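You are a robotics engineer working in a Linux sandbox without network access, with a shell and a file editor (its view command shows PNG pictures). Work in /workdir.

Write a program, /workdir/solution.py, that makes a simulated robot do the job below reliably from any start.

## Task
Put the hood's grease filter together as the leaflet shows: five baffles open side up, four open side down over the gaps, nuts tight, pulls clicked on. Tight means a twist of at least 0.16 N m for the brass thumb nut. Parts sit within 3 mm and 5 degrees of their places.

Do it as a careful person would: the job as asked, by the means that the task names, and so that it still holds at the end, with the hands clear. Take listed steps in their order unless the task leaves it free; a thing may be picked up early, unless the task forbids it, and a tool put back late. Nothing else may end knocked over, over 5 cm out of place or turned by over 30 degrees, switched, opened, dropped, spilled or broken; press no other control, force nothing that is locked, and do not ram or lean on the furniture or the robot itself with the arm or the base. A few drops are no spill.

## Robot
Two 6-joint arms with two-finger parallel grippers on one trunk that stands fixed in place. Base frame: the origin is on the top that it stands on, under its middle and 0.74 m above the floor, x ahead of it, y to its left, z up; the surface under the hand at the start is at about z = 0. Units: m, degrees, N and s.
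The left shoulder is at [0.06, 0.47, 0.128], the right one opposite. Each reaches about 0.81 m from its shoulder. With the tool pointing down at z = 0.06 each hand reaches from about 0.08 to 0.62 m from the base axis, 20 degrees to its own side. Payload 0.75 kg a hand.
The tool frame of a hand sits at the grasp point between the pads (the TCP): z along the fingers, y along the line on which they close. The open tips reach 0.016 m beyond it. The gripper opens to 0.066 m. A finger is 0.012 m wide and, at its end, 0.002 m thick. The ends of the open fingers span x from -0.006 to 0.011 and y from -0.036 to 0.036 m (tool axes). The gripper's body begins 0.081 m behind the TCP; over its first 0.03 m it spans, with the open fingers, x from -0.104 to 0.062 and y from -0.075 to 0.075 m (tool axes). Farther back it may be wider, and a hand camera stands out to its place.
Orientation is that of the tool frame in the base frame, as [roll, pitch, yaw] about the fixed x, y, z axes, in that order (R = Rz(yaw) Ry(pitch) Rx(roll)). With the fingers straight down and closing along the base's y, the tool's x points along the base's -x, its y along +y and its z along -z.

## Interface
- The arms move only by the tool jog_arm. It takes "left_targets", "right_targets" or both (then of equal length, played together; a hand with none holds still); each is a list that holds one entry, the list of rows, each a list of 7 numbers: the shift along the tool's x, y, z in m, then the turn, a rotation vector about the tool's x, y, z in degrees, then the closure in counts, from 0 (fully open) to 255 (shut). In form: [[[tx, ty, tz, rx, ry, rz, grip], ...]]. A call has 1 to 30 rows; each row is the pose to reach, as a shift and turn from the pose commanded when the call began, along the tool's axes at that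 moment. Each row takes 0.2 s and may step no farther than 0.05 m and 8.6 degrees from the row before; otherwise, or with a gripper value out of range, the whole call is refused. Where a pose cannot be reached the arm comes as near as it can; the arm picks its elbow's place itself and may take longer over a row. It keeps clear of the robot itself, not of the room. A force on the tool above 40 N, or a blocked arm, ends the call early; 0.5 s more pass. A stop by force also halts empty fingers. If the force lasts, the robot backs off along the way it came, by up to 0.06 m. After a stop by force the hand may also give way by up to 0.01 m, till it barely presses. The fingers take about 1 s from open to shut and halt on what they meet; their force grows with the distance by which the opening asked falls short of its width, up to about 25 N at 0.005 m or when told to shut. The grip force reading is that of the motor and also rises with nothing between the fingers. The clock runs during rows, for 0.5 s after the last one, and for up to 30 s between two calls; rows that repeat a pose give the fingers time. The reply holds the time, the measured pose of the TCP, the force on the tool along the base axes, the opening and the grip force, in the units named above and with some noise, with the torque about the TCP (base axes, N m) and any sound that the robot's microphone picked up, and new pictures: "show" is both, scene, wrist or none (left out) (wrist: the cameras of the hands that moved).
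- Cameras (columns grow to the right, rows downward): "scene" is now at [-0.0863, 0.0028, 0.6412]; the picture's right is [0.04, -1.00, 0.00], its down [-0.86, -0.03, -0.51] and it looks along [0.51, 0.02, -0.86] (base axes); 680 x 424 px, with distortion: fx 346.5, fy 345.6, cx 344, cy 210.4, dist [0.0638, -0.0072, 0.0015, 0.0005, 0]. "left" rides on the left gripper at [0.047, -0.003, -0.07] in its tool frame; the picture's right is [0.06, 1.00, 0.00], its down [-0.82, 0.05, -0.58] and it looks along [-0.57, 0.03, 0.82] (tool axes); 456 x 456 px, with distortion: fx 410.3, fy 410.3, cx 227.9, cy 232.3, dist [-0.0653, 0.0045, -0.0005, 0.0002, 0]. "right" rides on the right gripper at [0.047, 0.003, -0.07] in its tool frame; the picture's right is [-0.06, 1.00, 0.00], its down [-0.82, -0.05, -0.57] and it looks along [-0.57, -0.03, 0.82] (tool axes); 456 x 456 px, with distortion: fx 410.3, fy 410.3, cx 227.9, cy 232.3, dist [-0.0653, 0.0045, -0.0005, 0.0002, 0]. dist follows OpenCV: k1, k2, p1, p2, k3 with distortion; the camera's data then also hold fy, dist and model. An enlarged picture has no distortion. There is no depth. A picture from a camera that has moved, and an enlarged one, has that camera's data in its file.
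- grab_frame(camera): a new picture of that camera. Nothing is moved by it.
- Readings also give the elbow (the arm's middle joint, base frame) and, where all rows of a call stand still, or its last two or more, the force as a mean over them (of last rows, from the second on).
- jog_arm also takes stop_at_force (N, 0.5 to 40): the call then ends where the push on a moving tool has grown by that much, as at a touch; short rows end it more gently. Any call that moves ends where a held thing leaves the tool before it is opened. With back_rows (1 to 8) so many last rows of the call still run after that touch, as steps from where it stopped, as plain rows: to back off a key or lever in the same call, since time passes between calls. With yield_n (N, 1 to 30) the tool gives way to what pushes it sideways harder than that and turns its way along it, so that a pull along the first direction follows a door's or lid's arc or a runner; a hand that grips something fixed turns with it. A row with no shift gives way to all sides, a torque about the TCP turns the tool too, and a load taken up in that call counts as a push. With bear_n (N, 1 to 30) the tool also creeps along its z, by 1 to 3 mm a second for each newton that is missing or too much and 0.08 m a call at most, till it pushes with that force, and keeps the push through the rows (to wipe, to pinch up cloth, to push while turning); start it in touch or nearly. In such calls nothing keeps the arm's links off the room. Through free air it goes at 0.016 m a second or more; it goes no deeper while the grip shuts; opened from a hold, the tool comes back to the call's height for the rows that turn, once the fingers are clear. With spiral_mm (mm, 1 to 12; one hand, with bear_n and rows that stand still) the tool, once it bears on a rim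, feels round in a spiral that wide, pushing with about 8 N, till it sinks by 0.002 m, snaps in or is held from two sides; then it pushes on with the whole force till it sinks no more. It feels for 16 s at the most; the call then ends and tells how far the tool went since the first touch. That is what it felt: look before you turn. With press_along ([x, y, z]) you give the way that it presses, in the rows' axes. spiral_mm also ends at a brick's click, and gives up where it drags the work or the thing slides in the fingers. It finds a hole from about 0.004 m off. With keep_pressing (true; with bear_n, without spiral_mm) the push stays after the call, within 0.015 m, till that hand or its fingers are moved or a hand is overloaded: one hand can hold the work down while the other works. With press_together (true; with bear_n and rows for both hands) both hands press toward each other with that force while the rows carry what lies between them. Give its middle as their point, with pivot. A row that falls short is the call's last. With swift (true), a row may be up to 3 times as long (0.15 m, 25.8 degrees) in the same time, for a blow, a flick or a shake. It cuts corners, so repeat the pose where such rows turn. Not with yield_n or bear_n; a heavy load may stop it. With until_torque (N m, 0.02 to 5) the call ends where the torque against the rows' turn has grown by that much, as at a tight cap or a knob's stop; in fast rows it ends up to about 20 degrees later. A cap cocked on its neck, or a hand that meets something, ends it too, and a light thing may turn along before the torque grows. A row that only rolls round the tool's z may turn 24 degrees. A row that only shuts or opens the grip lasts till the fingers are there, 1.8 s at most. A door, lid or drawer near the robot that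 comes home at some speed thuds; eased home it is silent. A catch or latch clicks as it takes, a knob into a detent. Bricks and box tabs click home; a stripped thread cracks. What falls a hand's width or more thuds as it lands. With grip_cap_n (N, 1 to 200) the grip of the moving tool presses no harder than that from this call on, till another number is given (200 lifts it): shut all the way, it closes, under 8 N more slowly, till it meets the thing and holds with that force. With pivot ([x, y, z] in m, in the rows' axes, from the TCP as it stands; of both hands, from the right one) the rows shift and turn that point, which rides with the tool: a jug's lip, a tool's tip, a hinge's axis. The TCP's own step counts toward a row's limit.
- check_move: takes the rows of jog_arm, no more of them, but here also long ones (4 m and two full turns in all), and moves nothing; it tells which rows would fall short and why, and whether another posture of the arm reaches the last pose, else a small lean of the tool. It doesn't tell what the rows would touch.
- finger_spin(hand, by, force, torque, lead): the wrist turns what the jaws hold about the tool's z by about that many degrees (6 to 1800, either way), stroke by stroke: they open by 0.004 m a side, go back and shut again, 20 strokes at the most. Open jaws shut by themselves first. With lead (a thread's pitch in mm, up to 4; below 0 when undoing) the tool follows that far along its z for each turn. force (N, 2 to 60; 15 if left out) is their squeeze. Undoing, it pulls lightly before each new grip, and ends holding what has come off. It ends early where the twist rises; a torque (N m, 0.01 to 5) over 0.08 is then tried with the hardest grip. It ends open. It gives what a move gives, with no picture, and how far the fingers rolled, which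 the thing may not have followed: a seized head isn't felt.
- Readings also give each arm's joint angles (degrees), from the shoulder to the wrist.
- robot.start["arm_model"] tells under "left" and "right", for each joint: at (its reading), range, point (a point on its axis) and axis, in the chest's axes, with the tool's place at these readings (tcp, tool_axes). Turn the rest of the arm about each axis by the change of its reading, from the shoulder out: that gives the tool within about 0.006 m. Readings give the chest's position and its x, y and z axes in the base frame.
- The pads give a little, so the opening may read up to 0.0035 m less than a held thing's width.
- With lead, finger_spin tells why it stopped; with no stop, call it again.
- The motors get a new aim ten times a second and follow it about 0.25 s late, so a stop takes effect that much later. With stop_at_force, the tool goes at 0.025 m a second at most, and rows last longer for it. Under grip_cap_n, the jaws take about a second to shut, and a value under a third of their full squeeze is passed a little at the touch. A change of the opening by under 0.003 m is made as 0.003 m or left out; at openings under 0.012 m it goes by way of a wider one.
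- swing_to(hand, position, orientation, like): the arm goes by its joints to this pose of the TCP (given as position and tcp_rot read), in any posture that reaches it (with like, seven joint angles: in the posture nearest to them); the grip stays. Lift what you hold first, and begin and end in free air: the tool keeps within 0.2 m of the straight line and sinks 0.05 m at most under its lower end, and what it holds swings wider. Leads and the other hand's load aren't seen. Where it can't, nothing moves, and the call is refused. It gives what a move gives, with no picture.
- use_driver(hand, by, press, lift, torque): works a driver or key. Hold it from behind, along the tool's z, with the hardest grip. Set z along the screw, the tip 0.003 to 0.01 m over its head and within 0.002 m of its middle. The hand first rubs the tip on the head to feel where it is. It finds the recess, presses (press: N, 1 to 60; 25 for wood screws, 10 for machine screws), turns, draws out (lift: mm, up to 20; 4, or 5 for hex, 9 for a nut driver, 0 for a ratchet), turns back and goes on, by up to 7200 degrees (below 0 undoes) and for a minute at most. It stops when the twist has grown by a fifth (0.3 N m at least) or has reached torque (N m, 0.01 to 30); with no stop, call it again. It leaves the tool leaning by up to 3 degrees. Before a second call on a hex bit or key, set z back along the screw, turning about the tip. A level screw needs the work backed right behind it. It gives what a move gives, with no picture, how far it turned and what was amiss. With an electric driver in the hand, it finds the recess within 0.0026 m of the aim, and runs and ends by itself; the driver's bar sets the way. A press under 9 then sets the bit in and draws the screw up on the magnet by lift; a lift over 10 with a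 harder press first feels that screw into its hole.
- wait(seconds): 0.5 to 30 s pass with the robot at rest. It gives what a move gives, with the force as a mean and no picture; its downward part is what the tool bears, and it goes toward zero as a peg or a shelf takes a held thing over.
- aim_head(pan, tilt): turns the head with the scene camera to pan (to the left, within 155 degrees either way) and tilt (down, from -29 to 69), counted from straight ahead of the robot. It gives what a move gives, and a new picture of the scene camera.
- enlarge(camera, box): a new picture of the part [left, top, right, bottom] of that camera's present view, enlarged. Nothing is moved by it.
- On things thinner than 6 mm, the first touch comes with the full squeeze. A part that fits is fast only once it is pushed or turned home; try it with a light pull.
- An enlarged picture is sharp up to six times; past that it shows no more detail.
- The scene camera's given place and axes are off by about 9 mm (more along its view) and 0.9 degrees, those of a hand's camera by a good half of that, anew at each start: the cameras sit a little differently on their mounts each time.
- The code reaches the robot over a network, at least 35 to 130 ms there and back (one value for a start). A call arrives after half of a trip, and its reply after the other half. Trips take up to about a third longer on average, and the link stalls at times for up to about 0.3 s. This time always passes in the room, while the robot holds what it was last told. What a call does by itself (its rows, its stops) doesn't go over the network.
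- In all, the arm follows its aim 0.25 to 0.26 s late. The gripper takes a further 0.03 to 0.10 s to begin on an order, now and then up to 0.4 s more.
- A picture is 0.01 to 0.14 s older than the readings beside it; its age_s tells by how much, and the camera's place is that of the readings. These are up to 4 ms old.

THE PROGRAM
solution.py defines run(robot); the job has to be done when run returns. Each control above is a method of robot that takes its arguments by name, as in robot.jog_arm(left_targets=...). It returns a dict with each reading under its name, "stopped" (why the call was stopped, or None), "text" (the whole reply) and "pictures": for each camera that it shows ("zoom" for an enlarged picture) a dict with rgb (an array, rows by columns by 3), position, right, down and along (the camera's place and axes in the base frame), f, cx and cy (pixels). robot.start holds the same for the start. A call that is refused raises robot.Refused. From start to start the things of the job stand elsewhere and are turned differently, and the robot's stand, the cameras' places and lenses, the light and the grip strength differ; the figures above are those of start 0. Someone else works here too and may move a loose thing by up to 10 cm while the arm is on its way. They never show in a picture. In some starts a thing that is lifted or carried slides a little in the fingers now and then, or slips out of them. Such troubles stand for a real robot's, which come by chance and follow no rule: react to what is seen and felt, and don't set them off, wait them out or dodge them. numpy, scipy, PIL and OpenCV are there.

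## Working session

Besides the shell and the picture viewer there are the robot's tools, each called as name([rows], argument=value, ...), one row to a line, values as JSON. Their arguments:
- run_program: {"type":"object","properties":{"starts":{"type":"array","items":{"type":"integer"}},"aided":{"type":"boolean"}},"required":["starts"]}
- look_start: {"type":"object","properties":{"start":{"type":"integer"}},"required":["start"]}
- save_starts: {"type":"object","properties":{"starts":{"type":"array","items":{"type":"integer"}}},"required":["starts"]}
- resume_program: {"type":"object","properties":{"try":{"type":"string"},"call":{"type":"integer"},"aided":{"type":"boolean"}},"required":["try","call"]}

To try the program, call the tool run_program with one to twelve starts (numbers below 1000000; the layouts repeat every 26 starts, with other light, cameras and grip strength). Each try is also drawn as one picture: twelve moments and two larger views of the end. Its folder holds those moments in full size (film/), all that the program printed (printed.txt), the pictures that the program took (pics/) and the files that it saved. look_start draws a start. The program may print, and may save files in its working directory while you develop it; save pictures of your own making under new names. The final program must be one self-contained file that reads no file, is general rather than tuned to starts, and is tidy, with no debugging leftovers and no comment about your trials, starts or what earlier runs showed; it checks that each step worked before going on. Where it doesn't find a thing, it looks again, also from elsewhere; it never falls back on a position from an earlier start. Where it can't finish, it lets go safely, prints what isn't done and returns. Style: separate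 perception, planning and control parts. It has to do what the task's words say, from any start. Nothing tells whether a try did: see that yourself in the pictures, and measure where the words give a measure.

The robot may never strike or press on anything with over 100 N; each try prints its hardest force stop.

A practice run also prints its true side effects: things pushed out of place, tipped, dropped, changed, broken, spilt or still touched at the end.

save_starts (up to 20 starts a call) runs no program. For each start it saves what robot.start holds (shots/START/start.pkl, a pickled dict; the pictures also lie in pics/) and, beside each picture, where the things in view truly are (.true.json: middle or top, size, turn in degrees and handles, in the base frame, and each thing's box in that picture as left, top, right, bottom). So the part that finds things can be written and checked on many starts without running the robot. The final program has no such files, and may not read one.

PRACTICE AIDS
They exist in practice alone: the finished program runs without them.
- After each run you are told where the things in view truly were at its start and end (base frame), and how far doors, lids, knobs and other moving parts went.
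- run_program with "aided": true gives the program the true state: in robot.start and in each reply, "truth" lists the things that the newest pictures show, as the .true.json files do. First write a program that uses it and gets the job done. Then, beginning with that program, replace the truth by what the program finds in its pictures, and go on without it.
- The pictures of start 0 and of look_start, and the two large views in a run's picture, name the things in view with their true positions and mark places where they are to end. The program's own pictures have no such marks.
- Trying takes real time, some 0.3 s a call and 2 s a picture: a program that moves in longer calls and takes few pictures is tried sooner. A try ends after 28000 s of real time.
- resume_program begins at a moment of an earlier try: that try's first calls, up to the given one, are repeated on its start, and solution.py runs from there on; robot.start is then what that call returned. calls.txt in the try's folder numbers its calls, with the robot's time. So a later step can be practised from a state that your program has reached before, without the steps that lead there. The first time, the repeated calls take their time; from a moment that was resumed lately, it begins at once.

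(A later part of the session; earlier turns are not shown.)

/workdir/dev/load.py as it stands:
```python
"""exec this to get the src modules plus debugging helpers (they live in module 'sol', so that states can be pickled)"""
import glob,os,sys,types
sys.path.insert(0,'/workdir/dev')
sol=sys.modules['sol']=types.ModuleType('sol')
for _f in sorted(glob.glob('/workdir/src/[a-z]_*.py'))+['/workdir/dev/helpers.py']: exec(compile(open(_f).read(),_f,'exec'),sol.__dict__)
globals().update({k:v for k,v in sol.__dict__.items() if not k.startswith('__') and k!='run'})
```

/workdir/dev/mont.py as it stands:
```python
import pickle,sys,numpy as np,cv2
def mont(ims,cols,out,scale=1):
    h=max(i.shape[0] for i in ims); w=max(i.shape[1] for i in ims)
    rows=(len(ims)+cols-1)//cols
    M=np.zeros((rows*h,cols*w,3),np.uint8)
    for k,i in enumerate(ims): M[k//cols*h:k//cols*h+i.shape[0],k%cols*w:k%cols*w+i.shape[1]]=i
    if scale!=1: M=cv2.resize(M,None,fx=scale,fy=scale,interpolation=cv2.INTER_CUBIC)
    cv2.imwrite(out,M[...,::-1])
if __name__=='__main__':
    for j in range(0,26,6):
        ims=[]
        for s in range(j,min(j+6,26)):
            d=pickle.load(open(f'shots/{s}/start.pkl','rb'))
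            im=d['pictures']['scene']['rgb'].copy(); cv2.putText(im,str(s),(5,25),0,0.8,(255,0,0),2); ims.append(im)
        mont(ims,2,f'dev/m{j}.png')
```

```bash
cd /workdir; ls; ls src dev; wc -l src/*.py; cat solution.py
```

```text
a.png
dev
pics
runs
shots
solution.py
src
src_025
src_034
src_035
start0
dev:
__pycache__
armfit.py
armfit2.py
b.png
build.py
cad.py
cad2.py
cad3.py
cad4.py
calrep.py
crop.py
ctx.sh
devform.py
edit.py
exp9.py
fing.py
fing2.py
fing3.py
fing4.py
fr.py
helpers.py
lib0.py
load.py
m0.png
m12.png
m18.png
m24.png
m6.png
meas0.py
mm.py
mock.py
mont.py
mounts.pkl
p.json
pm.py
poses.pkl
reg.py
replay.py
settles.txt
stats.py
summ.py
t1.py
t10.py
t11.py
t12.py
t13.py
t2.py
t22.py
t3.py
t4.py
t5.py
t6.py
t7.py
t8.py
t9.py
x.py

src:
a_geometry.py
b_models.py
c_fit.py
d_belief.py
e_eyes.py
f_finder.py
g_planner.py
h_arm.py
i_skills.py
j_job.py
   230 src/a_geometry.py
   229 src/b_models.py
   215 src/c_fit.py
   185 src/d_belief.py
   227 src/e_eyes.py
   292 src/f_finder.py
   336 src/g_planner.py
   146 src/h_arm.py
   452 src/i_skills.py
   208 src/j_job.py
  2520 total
exec(open('/workdir/dev/load.py').read())
def run(robot): dev_run(robot,stop=lambda job:Dbg.n>=12)
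```

```bash
cd /workdir; cat dev/helpers.py; cat dev/load.py; cat dev/build.py
```

```text
import glob,os,sys,time,pickle,traceback
from mont import mont
np.set_printoptions(suppress=True,linewidth=200,precision=2)
def mmd(g): return np.r_[g[:3]*1000,g[3:]/DEG].round(1)
def P(T): return '(%.0f %.0f %.1f yaw %.1f tilt %.1f)'%(*T[:3,3]*1000,heading(T)/DEG,math.acos(np.clip(T[2,2],-1,1))/DEG)
def draw(fit,k=1,im=None):
    if im is None: im=cv2.resize(fit.view.rgb,None,fx=k,fy=k,interpolation=cv2.INTER_CUBIC)
    if len(fit.chosen) and hasattr(fit,'found') and len(fit.found)==len(fit.chosen):
        for u,v,f in zip(fit.pixels(fit.unknowns,-0.0003),fit.pixels(fit.unknowns,0.0003),fit.found):
            cv2.line(im,tuple((((u+.5)*k-.5)*16).astype(int)),tuple((((v+.5)*k-.5)*16).astype(int)),(0,255,0) if f>.5 else (255,0,0),1,cv2.LINE_AA,4)
    return im
def save(name,im): cv2.imwrite(name,np.ascontiguousarray(im[...,::-1]))
NAMES={id(k.shape):k.name.split()[-1] for k in KINDS}
class Dbg:
    n=0; t0=time.time(); calls=0; time=0; file=None; view=None; im=None; name=None; row=0; robot=None; fits=[]; stop=None; truth=[]; truth_at=-1; moves=0; frame=None
class Halt(BaseException): pass
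Thing.pinned=False; Thing.sureness=0.0; Job.setbacks_in_hand=0; Seat.turns=0.0; Finder.lost=[]; Job.troubled=None; Link.snaps=0; Fastening.snaps=0
def log(*a):
    if Dbg.file is None: Dbg.file=open('log.txt','a')
    print('[%d %.0fs]'%(Dbg.calls,Dbg.time),*a,file=Dbg.file,flush=True)
SHARED={k:v for k,v in globals().items() if isinstance(v,(Shape,Kind))}
class _P(pickle.Pickler):
    def persistent_id(self,o):
        if isinstance(o,(Shape,Kind)):
            for k,v in SHARED.items():
                if v is o: return k
        if o is Dbg.robot and o is not None: return 'robot'
        if isinstance(o,np.ndarray) and o.shape==(8000,4,4): return 'meet'
class _U(pickle.Unpickler):
    def persistent_load(self,k):
        if k=='meet': return Planner(type('B',(),{'hands':0})).meeting_poses
        return Dbg.robot if k=='robot' else SHARED[k]
def checkpoint(job):
    os.makedirs('ck',exist_ok=True)
    w=job.eyes.wide; keep=(w.rgb,w.log,w._maps); w.rgb=w.log=None; w._maps={}
    l=job.eyes.link; r=l.reply; l.reply={k:v for k,v in r.items() if k!='pictures'}
    with open('ck/%04d.pkl'%Dbg.calls,'wb') as f: _P(f).dump(job)
    w.rgb,w.log,w._maps=keep; l.reply=r
def restore(run,call):
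    with open('/workdir/runs/%s/ck/%04d.pkl'%(run,call),'rb') as f: state=_U(f).load()
    Dbg.calls=call
    return state
def wrap_method(cls,name,before=None,after=None):
    f0=getattr(cls,name)
    def f(self,*a,**k):
        if before: before(self,*a,**k)
        t=time.time(); r=f0(self,*a,**k)
        if after: after(self,r,time.time()-t,*a,**k)
        return r
    f.__name__=name; setattr(cls,name,f)
def F(arm): return np.array(arm.link.reply[arm.side+'_force']).round(0)
def instrument(robot,pics=True):
    Dbg.robot=robot
    os.makedirs('fits',exist_ok=True)
    def fitted(self,f,dt,view,camera,body,shape,blockers,start=None):
        f.name=body.kind.name.split()[-1] if hasattr(body,'kind') else 'fingers'; f.ch=mmd(offset(inv(f.place(np.zeros(6)))@f.place(f.unknowns)))
        f.im=draw(f) if pics else None
        if Dbg.view is not view: Dbg.view,Dbg.im,Dbg.name,Dbg.row=view,view.rgb.copy(),'fits/%04d%s.jpg'%(Dbg.calls,'H' if view.size[0]>460 else ''),0
        Dbg.fits.append(f)
    wrap_method(Belief,'fit',after=fitted)
    def show(f,tag):
        log('   ',tag,'H' if f.view.size[0]>460 else 'w',f.name,'%.2f%s ext %.0f u %.1f'%(f.support,'/p%.2f'%f.pinned*(f.name in('baffle','bar')),f.extent,norm(f.unknowns)),f.ch,'of',' '.join('%.2f/%.0f'%(g.support,g.merit) for g in Dbg.fits),'(#%d)'%([g is f for g in Dbg.fits]+[True]).index(True)); Dbg.fits=[]
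        if pics:
            m=(f.im!=f.view.rgb).any(2); Dbg.im[m]=f.im[m]; Dbg.row+=1
            cv2.putText(Dbg.im,'c%d %s %s %.2f'%(Dbg.calls,tag,f.name,f.support),(4,14+13*Dbg.row),0,0.4,(255,255,0),1); cv2.imwrite(Dbg.name,Dbg.im[...,::-1],[cv2.IMWRITE_JPEG_QUALITY,90])
    wrap_method(Belief,'accept',before=lambda self,f:show(f,'ok'))
    def flush(*a,**k):
        if Dbg.fits: show(max(Dbg.fits,key=lambda f:f.merit),'NO')
    for c,n in ((Eyes,'see'),(Eyes,'see_in_all'),(Eyes,'see_from_afar'),(Eyes,'see_fingers'),(Finder,'confirm'),(Finder,'_verify'),(Finder,'in_seat')): wrap_method(c,n,after=flush)
    wrap_method(Finder,'_borrowed',before=lambda self,*a:setattr(Dbg,'keep',list(Dbg.fits)),after=lambda self,r,dt,v,t,f:(setattr(Dbg,'fits',Dbg.keep),log('    borrowed %.0f of %.0f'%(r,f.merit),P(v.camera.pose()@f.fitted),'%.1fs'%dt)))
    wrap_method(Finder,'_best',before=lambda self,v,t,places,*a:(flush(),log('  try',t.kind.name,P(places[0]))))
    c0=Link.call
    def call(self,name,**kw):
        flush()
        try: r=c0(self,name,**kw)
        except Exception as e:
            log('REFUSED',name,e); raise
        Dbg.calls+=1; Dbg.time=r.get('time',Dbg.time)
        if r.get('truth') and name in('enlarge','grab_frame'):
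            tr=r['truth']; tr=tr['things'] if isinstance(tr,dict) else tr
            if Dbg.truth_at!=Dbg.moves: Dbg.truth=[]
            Dbg.truth=Dbg.truth+tr; Dbg.truth_at=Dbg.moves
        if name in('jog_arm','swing_to'): Dbg.moves+=1
        if r.get('stopped'): log('STOPPED',name,r['stopped'])
        extra=[l for l in r['text'].split('\n') if not l.startswith(('time','left_','right_','chest','head pan','left joints','right joints','stops so far'))]
        if extra and name not in('enlarge','grab_frame','check_move','aim_head','swing_to'): log('TEXT',name,extra)
        return r
    Link.call=call
    def versus(self,r,dt,side,thing,*a):
        if Dbg.truth_at!=Dbg.moves: return
        key=thing.kind.name.split()[-1]; p=thing.pose()[:3,3]*1000
        c=[t for t in Dbg.truth if key in t['name']]
        Dbg.frame=next((t for t in Dbg.truth if 'frame' in t['name']),Dbg.frame)
        if not c or not Dbg.frame: return
        t=min(c,key=lambda t:norm(np.array(t['centre'])*1000-p))
        fe=self.frame.pose()[:3,3]*1000-np.array(Dbg.frame['centre'])*[1000,1000,0]
        z=carry(thing.pose(),thing.shape.corners)[:,2]*1000
        log('  TRUTH',key,'err',(p-np.array(t['centre'])*1000-fe).round(1),'frame err',fe.round(1),'foot/top err',(np.array([z.min(),z.max()])-np.array(t['foot_top_z'])*1000).round(1),'true rel',((np.array(t['centre'])-Dbg.frame['centre'])*1000+[0,0,25]).round(),'yaw',t['yaw'],Dbg.frame['yaw'],'tilt',t['tilt'])
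    wrap_method(Skills,'watch',after=versus); wrap_method(Skills,'inspect',after=versus); wrap_method(Fastening,'_stroke',after=lambda self,r,dt,arm,seat,*a:log('  stroke from turns %.2f'%seat.turns,'seated'*int(r)))
    def world(self,*a,**k):
        for t in self.bench.things: log('  thing',t.kind.name,P(t.pose()) if t.found else 'MISSING')
    wrap_method(Job,'survey',after=world)
    def step(self):
        checkpoint(self); log('CK real %.0f cpu %.0f'%(time.time()-Dbg.t0,time.process_time()),'open',[len(s) for s in self.open_seats()])
        if Dbg.stop and Dbg.stop(self): raise Halt
    for n in ('advance','survey','draw_frame'): wrap_method(Job,n,before=step)
    wrap_method(Job,'calibrate',after=lambda self,r,dt,s:log('calibrated',s,self.bench.belief.mean[self.bench.hands[s].zeros]/DEG,'cam',mmd(self.bench.belief.mean[self.bench.hands[s].camera.block]),'head',mmd(self.bench.belief.mean[self.eyes.head.block])))
    wrap_method(Job,'recover',before=lambda self:(log('SETBACK',sys.exc_info()[1]),setattr(Dbg,'n',Dbg.n+1)))
    wrap_method(Planner,'next_pick',after=lambda self,r,dt,*a:r and log('PICK',r[0].name,'play %.0f'%(r.play*1000),(r[0].place[:2,3]*1000),r[2],P(r[4]),'grip',mmd(offset(inv(r[4])@r[3]@turn(Y,math.pi))),'%.1fs'%dt))
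    wrap_method(Planner,'next_move',after=lambda self,r,dt,s,t,seat:log('MOVE',r[0],s,P(r[1][0] if r[0]=='pass' else r[1]),'held',mmd(offset(inv(t.local())@turn(Y,math.pi))),*(['then',mmd(offset(r[1][2]@turn(Y,math.pi)))] if r[0]=='pass' else []),'%.1fs'%dt))
    wrap_method(Planner,'frame_pull',after=lambda self,r,dt:log('PULL FRAME',r and (r[0],r[2]*1000)))
    wrap_method(Planner,'upright_hand',after=lambda self,r,dt,*a:log('UPRIGHT',r[0],np.degrees(r[1])))
    wrap_method(Thing,'misfit',after=lambda self,r,dt,T:log('  misfit %.1f %.1f'%(r[0]*1000,r[1]*1000),mmd(gap(T,self.pose()))))
    wrap_method(Arm,'learn_sag',before=lambda self:log('  dq',self.side[0],(self.hand.joints-self.goal)/DEG,'bias',self.bias/DEG))
    wrap_method(Arm,'open_to',after=lambda self,r,dt,w:log('  open',self.side[0],'%.0f -> %.1f'%(w*1000,self.hand.opening*1000),F(self),mmd(gap(self.intended(),self.hand.pose()))))
    wrap_method(Arm,'slide',after=lambda self,r,dt,*a,**k:log('  slid',self.side[0],'%.0f'%(self.hand.pose()[2,3]*1000),mmd(gap(a[-1],self.hand.pose())),F(self)))
    wrap_method(Arm,'roll',after=lambda self,r,dt,a,*b,**k:a>0 and log('  roll %.0f'%(self.goal[5]/DEG),'twist %.2f'%self.twist(),'z %.1f'%(self.hand.pose()[2,3]*1000),'w %.1f'%(self.hand.opening*1000),F(self),'STOP'*r))
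    wrap_method(Fastening,'_tighten',after=lambda self,r,dt,*a:log('  tightened %.2f'%r,'friction %.2f'%a[2]))
def dev_run(robot,resume=None,stop=None):
    instrument(robot); Dbg.stop=stop
    try:
        job=restore(*resume) if resume else Job(robot)
        job.work(); job.finish(); log('END real %.0f'%(time.time()-Dbg.t0),[len(s) for s in job.open_seats()])
    except Halt: log('HALT')
    except Exception:
        log('CRASH',traceback.format_exc()); raise
DOWN=rot(Y*math.pi)
def down(x,y,z,yaw=0,lean=0): return pose((x,y,z),rot(Z*yaw*DEG)@rot(-Y*lean*DEG)@DOWN)
"""exec this to get the src modules plus debugging helpers (they live in module 'sol', so that states can be pickled)"""
import glob,os,sys,types
sys.path.insert(0,'/workdir/dev')
sol=sys.modules['sol']=types.ModuleType('sol')
for _f in sorted(glob.glob('/workdir/src/[a-z]_*.py'))+['/workdir/dev/helpers.py']: exec(compile(open(_f).read(),_f,'exec'),sol.__dict__)
globals().update({k:v for k,v in sol.__dict__.items() if not k.startswith('__') and k!='run'})
"""Concatenates src/ into solution.py (or the path given)."""
import glob,sys,ast
text='\n\n\n'.join(open(f).read().strip('\n') for f in sorted(glob.glob('/workdir/src/[a-z]_*.py')))+'\n'
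ast.parse(text)
open(sys.argv[1] if len(sys.argv)>1 else '/workdir/solution.py','w').write(text)
print(len(text.split('\n')),'lines;',sum(len(l)>120 for l in text.split('\n')),'over 120')
```

```bash
cd /workdir; cat src/a_geometry.py src/b_models.py
```

```text
"""Assembles the cooker hood's grease filter with two arms.

Perception fits models of the parts to the pictures, and keeps one belief about the things and the robot's own errors.
Planning chooses the part, the hand, the grip and the path. Control carries out each step and checks its result.
The job goes through the leaflet's steps, and plans anew after every move and every setback.

Lengths are in metres, angles in radians unless a name says otherwise, and a pose is a 4 x 4 matrix.
"""
import collections
import contextlib
import copy
import functools
import itertools
import math

import cv2
import numpy as np
from scipy.optimize import linear_sum_assignment
from scipy.spatial import ConvexHull
from scipy.spatial.transform import Rotation

MM = 0.001
DEG = math.pi / 180
X, Y, Z = np.eye(3)
SIDES = ("left", "right")


# ======================================================================================
# Geometry
# ======================================================================================

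def rot(vector):
    """Rotation matrix of a rotation vector."""
    return cv2.Rodrigues(np.asarray(vector, float))[0]


def rotvec(matrix):
    return Rotation.from_matrix(matrix[:3, :3]).as_rotvec()


def pose(position=(0, 0, 0), rotation=None):
    result = np.eye(4)
    result[:3, 3] = position
    if rotation is not None:
        result[:3, :3] = rotation[:3, :3]
    return result


def shift(x=0.0, y=0.0, z=0.0):
    return pose((x, y, z))


def turn(axis, angle):
    return pose(rotation=rot(np.asarray(axis) * angle))


def flat(x, y, z, yaw):
    return pose((x, y, z), rot(Z * yaw))


def inv(t):
    return pose(-t[:3, :3].T @ t[:3, 3], t[:3, :3].T)


def nudge(six):
    """The small pose given by a shift and a rotation vector."""
    return pose(six[:3], rot(six[3:6]))


def offset(t):
    """Shift and rotation vector of a pose."""
    return np.r_[t[:3, 3], rotvec(t)]


def moved(t, six):
    """The pose shifted and turned about its own origin, along the world's axes."""
    return pose(t[:3, 3] + six[:3], rot(six[3:6]) @ t[:3, :3])


def gap(start, end):
    """What `moved` needs to get from one pose to the other."""
    return np.r_[end[:3, 3] - start[:3, 3], rotvec(end[:3, :3] @ start[:3, :3].T)]


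def waypoints(poses, longest_shift, longest_turn):
    """The poses after the first, with as many in between as keep each step within these lengths."""
    found = []
    for start, end in itertools.pairwise(poses):
        step = gap(start, end)
        count = math.ceil(max(norm(step[:3]) / longest_shift, norm(step[3:]) / longest_turn, 0.1))
        found += [moved(start, step * (k + 1) / count) for k in range(count)]
    return found


def about(point, t):
    """The same motion, with its turn made about a point."""
    return pose(point) @ t @ pose(-np.asarray(point))


def carry(t, points):
    """Points moved by a pose, or by each of a stack of poses."""
    return np.asarray(points, float) @ np.swapaxes(t[..., :3, :3], -1, -2) + t[..., None, :3, 3]


def norm(vector):
    return float(np.linalg.norm(vector))


def unit(vector):
    return np.asarray(vector, float) / norm(vector)


def wrap(angle, period=2 * math.pi):
    return (angle + period / 2) % period - period / 2


def heading(t):
    """Direction of a pose's x axis, seen from above."""
    return math.atan2(t[1, 0], t[0, 0])


def spread(shift_mm, turn_deg):
    """Six standard deviations; each argument is one number or three."""
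    return np.r_[np.ones(3) * shift_mm * MM, np.ones(3) * turn_deg * DEG]


def box(x, y, z):
    return np.array(list(itertools.product(x, y, z)), float)


def lathe(profile, x=0.0, y=0.0, sides=24):
    """Corners of an upright round body with the given (radius, height) rings."""
    angles = np.arange(sides) * 2 * math.pi / sides
    return np.array([[x + r * math.cos(a), y + r * math.sin(a), z] for r, z in profile for a in angles])


class Shape:
    """A union of convex solids (given by their corners, in mm), with points sampled along its edges."""

    def __init__(self, solids, holes=(), step=2.0):
        hulls = [ConvexHull(np.asarray(corners) * MM) for corners in solids]
        faces = [np.unique(hull.equations.round(7), axis=0) for hull in hulls]
        self.solids = [(planes, hull.points[hull.vertices]) for planes, hull in zip(faces, hulls)]
        self.corners = np.vstack([corners for _, corners in self.solids])
        self.triangles = np.vstack([hull.points[hull.simplices] for hull in hulls])
        self.planes = np.vstack(faces)
        self.first_plane = np.cumsum([0] + [len(f) for f in faces[:-1]])
        edges = [edge for hull in hulls for edge in self._hull_edges(hull, step * MM)]
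        edges += [self._hole_edge(*hole) for hole in holes]
        points, tangents, side_a, side_b, kind = (np.concatenate(column) for column in zip(*edges))
        edge = np.concatenate([np.full(len(e[0]), i) for i, e in enumerate(edges)])
        keep = (kind == self.RIM) | self._on_outline(points, tangents, kind)
        self.points, self.tangents, self.kind, self.edge = points[keep], tangents[keep], kind[keep], edge[keep]
        self.side_a, self.side_b = side_a[keep], side_b[keep]

    CREASE, ROUND, RIM = 0, 1, 2

    def _hull_edges(self, hull, step):
        for i, (triangle, neighbours) in enumerate(zip(hull.simplices, hull.neighbors)):
            for k, j in enumerate(neighbours):
                a, b = hull.equations[i, :3], hull.equations[j, :3]
                if j < i or a @ b > 0.9999:
                    continue
                start, end = hull.points[np.delete(triangle, k)]
                count = max(1, round(norm(end - start) / step))
                points = start + np.outer((np.arange(count) + 0.5) / count, end - start)
                kind = self.ROUND if a @ b > math.cos(32 * DEG) else self.CREASE
                yield (points, *(np.tile(v, (count, 1)) for v in (unit(end - start), a, b)), np.full(count, kind))

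    def _hole_edge(self, x, y, z, radius, facing):
        angles = np.arange(16) * math.pi / 8
        tangents = np.c_[-np.sin(angles), np.cos(angles), np.zeros(16)]
        normals = np.tile(Z * facing, (16, 1))
        return lathe([(radius, z)], x, y, 16) * MM, tangents, normals, normals, np.full(16, self.RIM)

    def _on_outline(self, points, tangents, kind):
        """False where an edge of one solid is buried in the union or lies in one of its faces."""
        u = np.cross(tangents, unit([0.31, 0.57, 0.76]))
        u /= np.linalg.norm(u, axis=1, keepdims=True)
        v = np.cross(tangents, u)
        angles = np.arange(12) * math.pi / 6 + 0.05
        filled = sum((self.distance(points + 0.1 * MM * (u * math.cos(a) + v * math.sin(a))) < 0).astype(int)
                     for a in angles)
        return np.where(kind == self.ROUND, filled <= 6, (filled != 6) & (filled < 12))

    def joined(self, pieces):
        """The edges and faces of this shape together with those of other (shape, pose) pieces."""
        whole = copy.copy(self)
        for shape, place in pieces:
            rotation, normals = place[:3, :3].T, shape.planes[:, :3] @ place[:3, :3].T
            added = dict(points=carry(place, shape.points), tangents=shape.tangents @ rotation,
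                         side_a=shape.side_a @ rotation, side_b=shape.side_b @ rotation,
                         kind=shape.kind, edge=shape.edge + whole.edge.max() + 1,
                         planes=np.c_[normals, shape.planes[:, 3] - normals @ place[:3, 3]],
                         first_plane=shape.first_plane + len(whole.planes))
            for name, values in added.items():
                setattr(whole, name, np.concatenate([getattr(whole, name), values]))
        return whole

    @functools.cache
    def skin(self, step):
        """The corners, and points all over the surface about a step apart."""
        points = []
        for a, b, c in self.triangles:
            shares = np.linspace(0, 1, math.ceil(2 * max(norm(b - a), norm(c - a), norm(c - b)) / step) + 1)
            u, v = (grid.reshape(-1, 1) for grid in np.meshgrid(shares, shares))
            points.append(a + u * (b - a) + u * v * (c - b))
        points = np.vstack(points)
        return np.vstack([self.corners, points[np.unique(points // step, axis=0, return_index=True)[1]]])

    def distance(self, points):
        """A lower bound of the distance from the surface; negative inside."""
        heights = points @ self.planes[:, :3].T + self.planes[:, 3]
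        return np.maximum.reduceat(heights, self.first_plane, axis=1).min(axis=1)

    def hides(self, eye, points, margin=-0.12 * MM):
        """Whether the shape, grown by the margin, lies between the eye and each point."""
        at_eye = self.planes[:, :3] @ eye + self.planes[:, 3] - margin
        slope = (points - eye) @ self.planes[:, :3].T
        slope[np.abs(slope) < 1e-12] = 1e-12
        crossing = -at_eye / slope
        enter = np.maximum.reduceat(np.where(slope < 0, crossing, 0.0), self.first_plane, axis=1)
        leave = np.minimum.reduceat(np.where(slope > 0, crossing, 1.0), self.first_plane, axis=1)
        return (np.maximum(enter, 0.0) < np.minimum(leave, 1.0)).any(axis=1)

    def facing(self, eye):
        """Indices of the edge points that can show to an eye, before hiding is considered."""
        towards = eye - self.points
        a, b = (towards * self.side_a).sum(axis=1) > 0, (towards * self.side_b).sum(axis=1) > 0
        return np.flatnonzero(np.where(self.kind == self.ROUND, a != b, a | b))
# ======================================================================================
# Models of the parts and of the robot
# ======================================================================================

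def frame_solids():
    """The frame, with its origin on the table under its middle and x along the baffles."""
    for s in (1, -1):
        yield box((s * 106.7, s * 136), (-144, 144), (0, 28))
        yield box((-106.7, 106.7), (s * 126.2, s * 144), (0, 28))
        yield box((s * 89, s * 106.7), (-126.2, 126.2), (0, 4))
        yield lathe([(3, 28), (3, 38)], 0, s * 135, 16)
        for y in (-100, 100):
            yield lathe([(3, 28), (3, 49)], s * 121, y, 16)
        for k in range(-4, 5):
            y, foot = 24 * k, 21.7 if k % 2 else 4
            yield np.vstack([box((s * 99, s * 106.7), (y - 2.75, y + 2.75), (foot, 25)),
                             box((s * 100.5, s * 106.7), (y - 1.2, y + 1.2), (28.1,))])
            if k % 2:
                yield box((s * 91, s * 106.7), (y - 5.8, y + 5.8), (4, foot))


def baffle_solids():
    """A baffle with its open side up: two walls and a web with a notch in each end."""
    yield box((-97.3, 97.3), (-3.3, 3.3), (-7, -6))
    for s in (1, -1):
        yield box((-105, 105), (s * 15, s * 16), (-7, 7))
        yield box((-105, 105), (s * 3.3, s * 15), (-7, -6))


FRAME = Shape(frame_solids())
BAFFLE = Shape(baffle_solids())
BAFFLE_ON_SIDE = Shape(carry(turn(X, math.pi / 2), solid) for solid in baffle_solids())
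BAR = Shape([box((-144, 144), (-18, 18), (-3, 3))],
            holes=[(x, 0, 3 * face, 3.35, face) for x in (-100, 100) for face in (1, -1)])
NUT = Shape([lathe([(12.7, -3.2), (12.7, 5.5), (11.75, 6.5)]), lathe([(8, -6.5), (8, -3.2)])],
            holes=[(0, 0, 6.5, 3.2, 1), (0, 0, -6.5, 3.2, -1)])
PULL = Shape([lathe([(12.3, 1), (12.3, 9.5), (10, 12.3), (7, 13.6), (3, 14)]), lathe([(5.7, -3), (5.7, 1)]),
              lathe([(7.8, -14), (7.8, -8), (5.7, -3)])])
LEAFLET = Shape([[(x, y, z) for y in (-210, 210) for x, z in ((0, 0), (102, 279), (104, 0))]], step=6)
BACKDROP = Shape([[(x, y, z) for y in (-222, 222) for x, z in ((-10, 0), (95, 290), (170, 290), (170, 0))],
                  box((165, 400), (-900, 900), (0, 900))], step=300)
MAT = Shape([box((-152, 152), (-149, 149), (0, 9))], step=4)
BAR_RESTS = Shape([box((x - 7, x + 7), (-23, 23), (-12, -3)) for x in (-60, 60)], step=50)

HOUSING, CAMERA_MOUNT = box((-32, 32), (-75, 75), (-115, -81)), box((32, 62), (-15, 15), (-110, -58))
GRIPPER = Shape([HOUSING, CAMERA_MOUNT, box((-104, -32), (-25, 25), (-111, -81)),
                 box((-126, -32), (-25, 25), (-150, -111)), box((-35, 35), (-35, 35), (-235, -115))], step=12)
LINK = Shape([box((-32, 32), (-28, 28), (0, 300))], step=30)
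ARM_BASE = Shape([np.vstack([box((-103, 103), (-43, 43), (0, 12)), box((-43, 43), (-103, 103), (0, 12))]),
                  lathe([(70, 0), (70, 170)], sides=12), box((-205, 0), (-70, 70), (0, 70))], step=100)
HEAD_POLE = Shape([lathe([(55, 0), (55, 700)], sides=12)], step=300)
FINGER_TIP = 18 * MM
FINGER_MIDDLE = 4 * MM
PINCH = np.array([FINGER_MIDDLE, 0, FINGER_TIP - 6 * MM])
FULL_OPENING = 66 * MM


@functools.cache
def fingers(opening_mm):
    sections = ((18, (-1.3, 9.2), (0, 1.5)), (-50, (-25.5, 25), (6.8, 25)), (-81, (-25.5, 28), (10, 34)))
    return Shape([[(x, s * (opening_mm / 2 + y), z) for z, xs, ys in sections for x in xs for y in ys]
                  for s in (1, -1)], step=8)


@functools.cache
def finger_faces(opening_mm):
    """The outlines of the fingers' inner faces, which the hand's own camera sees."""
    corners = ((-1.3, -0.1, 16), (9.2, -0.1, 16), (20.3, 7, -50), (-25.5, 6.7, -50))
    return Shape([[(x, s * (opening_mm / 2 + y), z) for x, y, z in corners] for s in (1, -1)])


@functools.cache
def hand_probes(opening_mm):
    """Points all over the fingers and the gripper; those near the fingertips lie closer together."""
    fine = fingers(opening_mm).skin(4 * MM)
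    return np.vstack([fine[fine[:, 2] > -28 * MM], fingers(opening_mm).skin(20 * MM), GRIPPER.skin(25 * MM)])


HAND_CORNERS = np.vstack([HOUSING * MM, CAMERA_MOUNT * MM, fingers(40).corners])


class Kind:
    """A sort of thing: its shape, the turns that leave it unchanged, how it can lie, and how it can be held.

    The first two `rests` are the likely ones; it is put down in one of the `lays`.
    A grip is the tool's pose in the part's axes; the fingers close along the part's y, over `width`.
    `ends` are the points by which a misfit is measured, and `outlines` the rectangles that it shows from above.
    """

    def __init__(self, name, count, shape, symmetries, rests, ends, outlines=(), width=0.0, mass=0.0, grips=(),
                 lays=(np.eye(4),)):
        self.name, self.count, self.shape, self.width, self.mass = name, count, shape, width * MM, mass
        self.symmetries, self.rests, self.grips, self.lays = np.array(symmetries), rests, np.array(grips), lays
        self.ends, self.outlines = np.array(ends) * MM, np.array(outlines) * MM
        self.is_round, self.is_long = not outlines, bool(outlines and mass)

    def resting(self, rest, x, y, level, yaw=0.0):
        """The pose in which it lies in this way on a level surface."""
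        return flat(x, y, level - carry(rest, self.shape.corners)[:, 2].min(), yaw) @ rest


def grip_at(x, z, depth, approach_deg):
    """The grip whose fingertips reach `depth` beyond a point of the part (mm), coming from that far off its z."""
    return (shift(x * MM, 0, z * MM) @ turn(Y, math.pi + approach_deg * DEG)
            @ shift(-FINGER_MIDDLE, 0, depth * MM - FINGER_TIP))


def both_ends(x):
    return [(-x, 0, 0), (x, 0, 0)]


UPRIGHT, INVERTED = np.eye(4), turn(X, math.pi)
SPINS = [turn(Z, k * 15 * DEG) for k in range(24)]
HALF_TURNS = SPINS[::12]
LEANS, ALL_ROUND = range(-30, 31, 10), np.arange(-180, 180, 7.5)

FRAMES = Kind("frame", 1, FRAME, [UPRIGHT], [UPRIGHT], both_ends(121), [(272, 288), (213.4, 252.4)], width=36.5,
              grips=[flat(-117.7 * MM, y * MM, 0, yaw * DEG) @ grip_at(0, 23, 6, lean)
                     for y in (-48, 0, 48) for yaw in (90, -90) for lean in LEANS])
MATS = Kind("mat", 2, MAT, HALF_TURNS, [UPRIGHT], both_ends(150), [(304, 298)])
LEAFLETS = Kind("leaflet", 1, LEAFLET, [UPRIGHT], [UPRIGHT], both_ends(50), [(104, 420)])
ROLLS = [turn(X, angle * DEG) for angle in (0, 180, 28, -28, 152, -152)]
BAFFLES = Kind("baffle", 9, BAFFLE, HALF_TURNS, ROLLS, both_ends(105), [(210, 32)], width=32, mass=0.05, lays=ROLLS[:2],
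               grips=[grip_at(x, 0, 5, side + lean) for side in (0, 180) for x in range(-75, 76, 15) for lean in LEANS])
# A baffle that has fallen on its side is taken across its height and put down leaning, so that it settles on its web.
EDGEWISE = Kind("baffle", 0, BAFFLE_ON_SIDE, [UPRIGHT, turn(Y, math.pi)], ROLLS, both_ends(105), [(210, 14)], width=14,
                mass=0.05, lays=[spin @ turn(X, -30 * DEG) for spin in HALF_TURNS],
                grips=[s @ grip_at(x, 16, 11, lean) for s in HALF_TURNS for x in range(-45, 46, 15) for lean in LEANS])
BARS = Kind("clamp bar", 2, BAR, HALF_TURNS + [s @ INVERTED for s in HALF_TURNS], [UPRIGHT], both_ends(100),
            [(288, 36)], width=36, mass=0.15,
            grips=[grip_at(x, 0, 4.5, lean) for x in (-36, -12, 12, 36) for lean in LEANS])
NUTS = Kind("thumb nut", 4, NUT, SPINS, [UPRIGHT, INVERTED] + [s @ turn(Y, 55 * DEG) for s in SPINS[::3]],
            [(0, 0, -6.5)], width=25, mass=0.03, grips=[grip_at(0, 0.5, 5, approach) for approach in ALL_ROUND])
PULLS = Kind("pull", 2, PULL, SPINS, [UPRIGHT, INVERTED] + [s @ turn(Y, 90 * DEG) for s in SPINS[::3]],
             [(0, 0, -14)], width=24, mass=0.01, grips=[grip_at(0, 5, 7, approach) for approach in ALL_ROUND])
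KINDS = (FRAMES, LEAFLETS, BARS, MATS, BAFFLES, NUTS, PULLS)


class Seat:
    """A part's place in the frame.

    Merely laid on, the part rests `proud` above it. From `entry` above that, it may meet the frame on its way down.
    If it stays more than `caught` too high, it has come to rest on something else.
    """

    def __init__(self, name, kind, place_mm, rotation, entry_mm, caught_mm, proud_mm=0.0):
        self.name, self.kind = name, kind
        self.entry, self.caught, self.proud = entry_mm * MM, caught_mm * MM, proud_mm * MM
        self.place = pose(np.array(place_mm) * MM, rotation)
        self.thing, self.done, self.turns = None, False, 0.0

    def above(self, height):
        """The part's pose in the frame's axes, this far above where it rests when laid on."""
        return shift(z=self.proud + height) @ self.place

    def admits(self, aside, above):
        """Whether a part that is this far off lies in the seat."""
        return aside < max(self.caught, 4 * MM) and above < self.caught

    def take(self, thing):
        """Notes that a part lies in the seat. That is all, unless it has to be fastened."""
        self.thing, self.done = thing, not self.proud


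def leaflet_steps():
    """The seats of each step of the leaflet, in its order."""
    return [[Seat("lower baffle", BAFFLES, (0, y, 11), UPRIGHT, 24, 9) for y in range(-96, 97, 48)],
            [Seat("upper baffle", BAFFLES, (0, y, 17), INVERTED, 19, 3.5) for y in range(-72, 73, 48)],
            [Seat("clamp bar", BARS, (x, 0, 31), turn(Z, 90 * DEG), 21, 4.5) for x in (-121, 121)],
            [Seat("thumb nut", NUTS, (x, y, 40.5), UPRIGHT, 8.5, 4, 6.5) for x in (-121, 121) for y in (-100, 100)],
            [Seat("pull", PULLS, (0, y, 42), UPRIGHT, 9, 4, 1) for y in (-135, 135)]]


class Linkage:
    """An arm's geometry. Its joints are waist, shoulder, elbow, forearm roll, wrist pitch and wrist roll."""

    UPPER_ARM, FOREARM, HAND = 0.3059, 0.3, 0.2
    WAIST_INWARD, WAIST_OUTWARD = 75.5 * DEG, 63.5 * DEG
    STRAIGHTEST, WELL_BENT = 16 * DEG, 34 * DEG

    def __init__(self, shoulder):
        self.shoulder = np.asarray(shoulder, float)
        self.outward = math.copysign(1, shoulder[1])
        waist = sorted([self.outward * self.WAIST_OUTWARD, -self.outward * self.WAIST_INWARD])
        self.lowest = np.r_[waist[0], -88 * DEG, self.STRAIGHTEST, np.radians([-170, 14, -172])]
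        self.highest = np.r_[waist[1], np.radians([78, 162, 170, 122, 172])]

    def links(self, joints):
        """Poses of the upper arm at the shoulder, the forearm at the elbow, and the tool."""
        waist, shoulder, elbow, twist, pitch, roll = joints
        upper = rot(Z * waist) @ rot(Y * shoulder)
        fore = upper @ rot(Y * elbow)
        hand = fore @ rot(Z * twist) @ rot(Y * pitch) @ rot(Z * roll)
        middle = self.shoulder + self.UPPER_ARM * upper[:, 2]
        return (pose(self.shoulder, upper), pose(middle, fore),
                pose(middle + self.FOREARM * fore[:, 2] + self.HAND * hand[:, 2], hand))

    def tool(self, joints):
        return self.links(joints)[2]

    def solve(self, tool):
        """Joint angles, elbow up, for a tool pose or a stack of them; the elbow is straight if it is too far."""
        x, y, z = np.moveaxis(tool[..., :3, 3] - self.HAND * tool[..., :3, 2] - self.shoulder, -1, 0)
        a, b = self.UPPER_ARM, self.FOREARM
        waist = np.arctan2(y, x)
        elbow = np.arccos(np.clip((x * x + y * y + z * z - a * a - b * b) / (2 * a * b), -1, 1))
        shoulder = np.arctan2(np.hypot(x, y), z) - np.arctan2(b * np.sin(elbow), a + b * np.cos(elbow))
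        outward = np.stack([np.cos(waist), np.sin(waist), 0 * waist], axis=-1)
        c, s = np.cos(shoulder + elbow)[..., None], np.sin(shoulder + elbow)[..., None]
        m = np.stack([c * outward - s * Z, np.cross(Z, outward), s * outward + c * Z], axis=-2) @ tool[..., :3, :3]
        return np.stack([waist, shoulder, elbow, np.arctan2(m[..., 1, 2], m[..., 0, 2]),
                         np.arccos(np.clip(m[..., 2, 2], -1, 1)), np.arctan2(m[..., 2, 1], -m[..., 2, 0])], axis=-1)

    def leeway(self, joints):
        """How far each joint is from the nearer end of its range."""
        return np.minimum(joints - self.lowest, self.highest - joints)

    def weight_torques(self, joints, load):
        """What the arm's own weight and a load at the fingers (kg) ask of each joint, in N m."""
        upper, fore, tool = self.links(joints)
        elbow, tip = fore[:3, 3], tool[:3, 3]
        wrist = tip - self.HAND * tool[:3, 2]
        masses = [(0.8, (self.shoulder + elbow) / 2), (0.9, (elbow + wrist) / 2), (0.9, (wrist + tip) / 2), (load, tip)]
        pitch_axis = fore[:3, :3] @ rot(Z * joints[3]) @ Y
        axes = [(self.shoulder, upper[:3, 1], 0), (elbow, upper[:3, 1], 1),
                (wrist, fore[:3, 2], 2), (wrist, pitch_axis, 2)]
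        torques = [sum(9.81 * mass * np.cross(Z, centre - point) @ axis for mass, centre in masses[first:])
                   for point, axis, first in axes]
        return np.r_[0.0, torques, 0.0]
```

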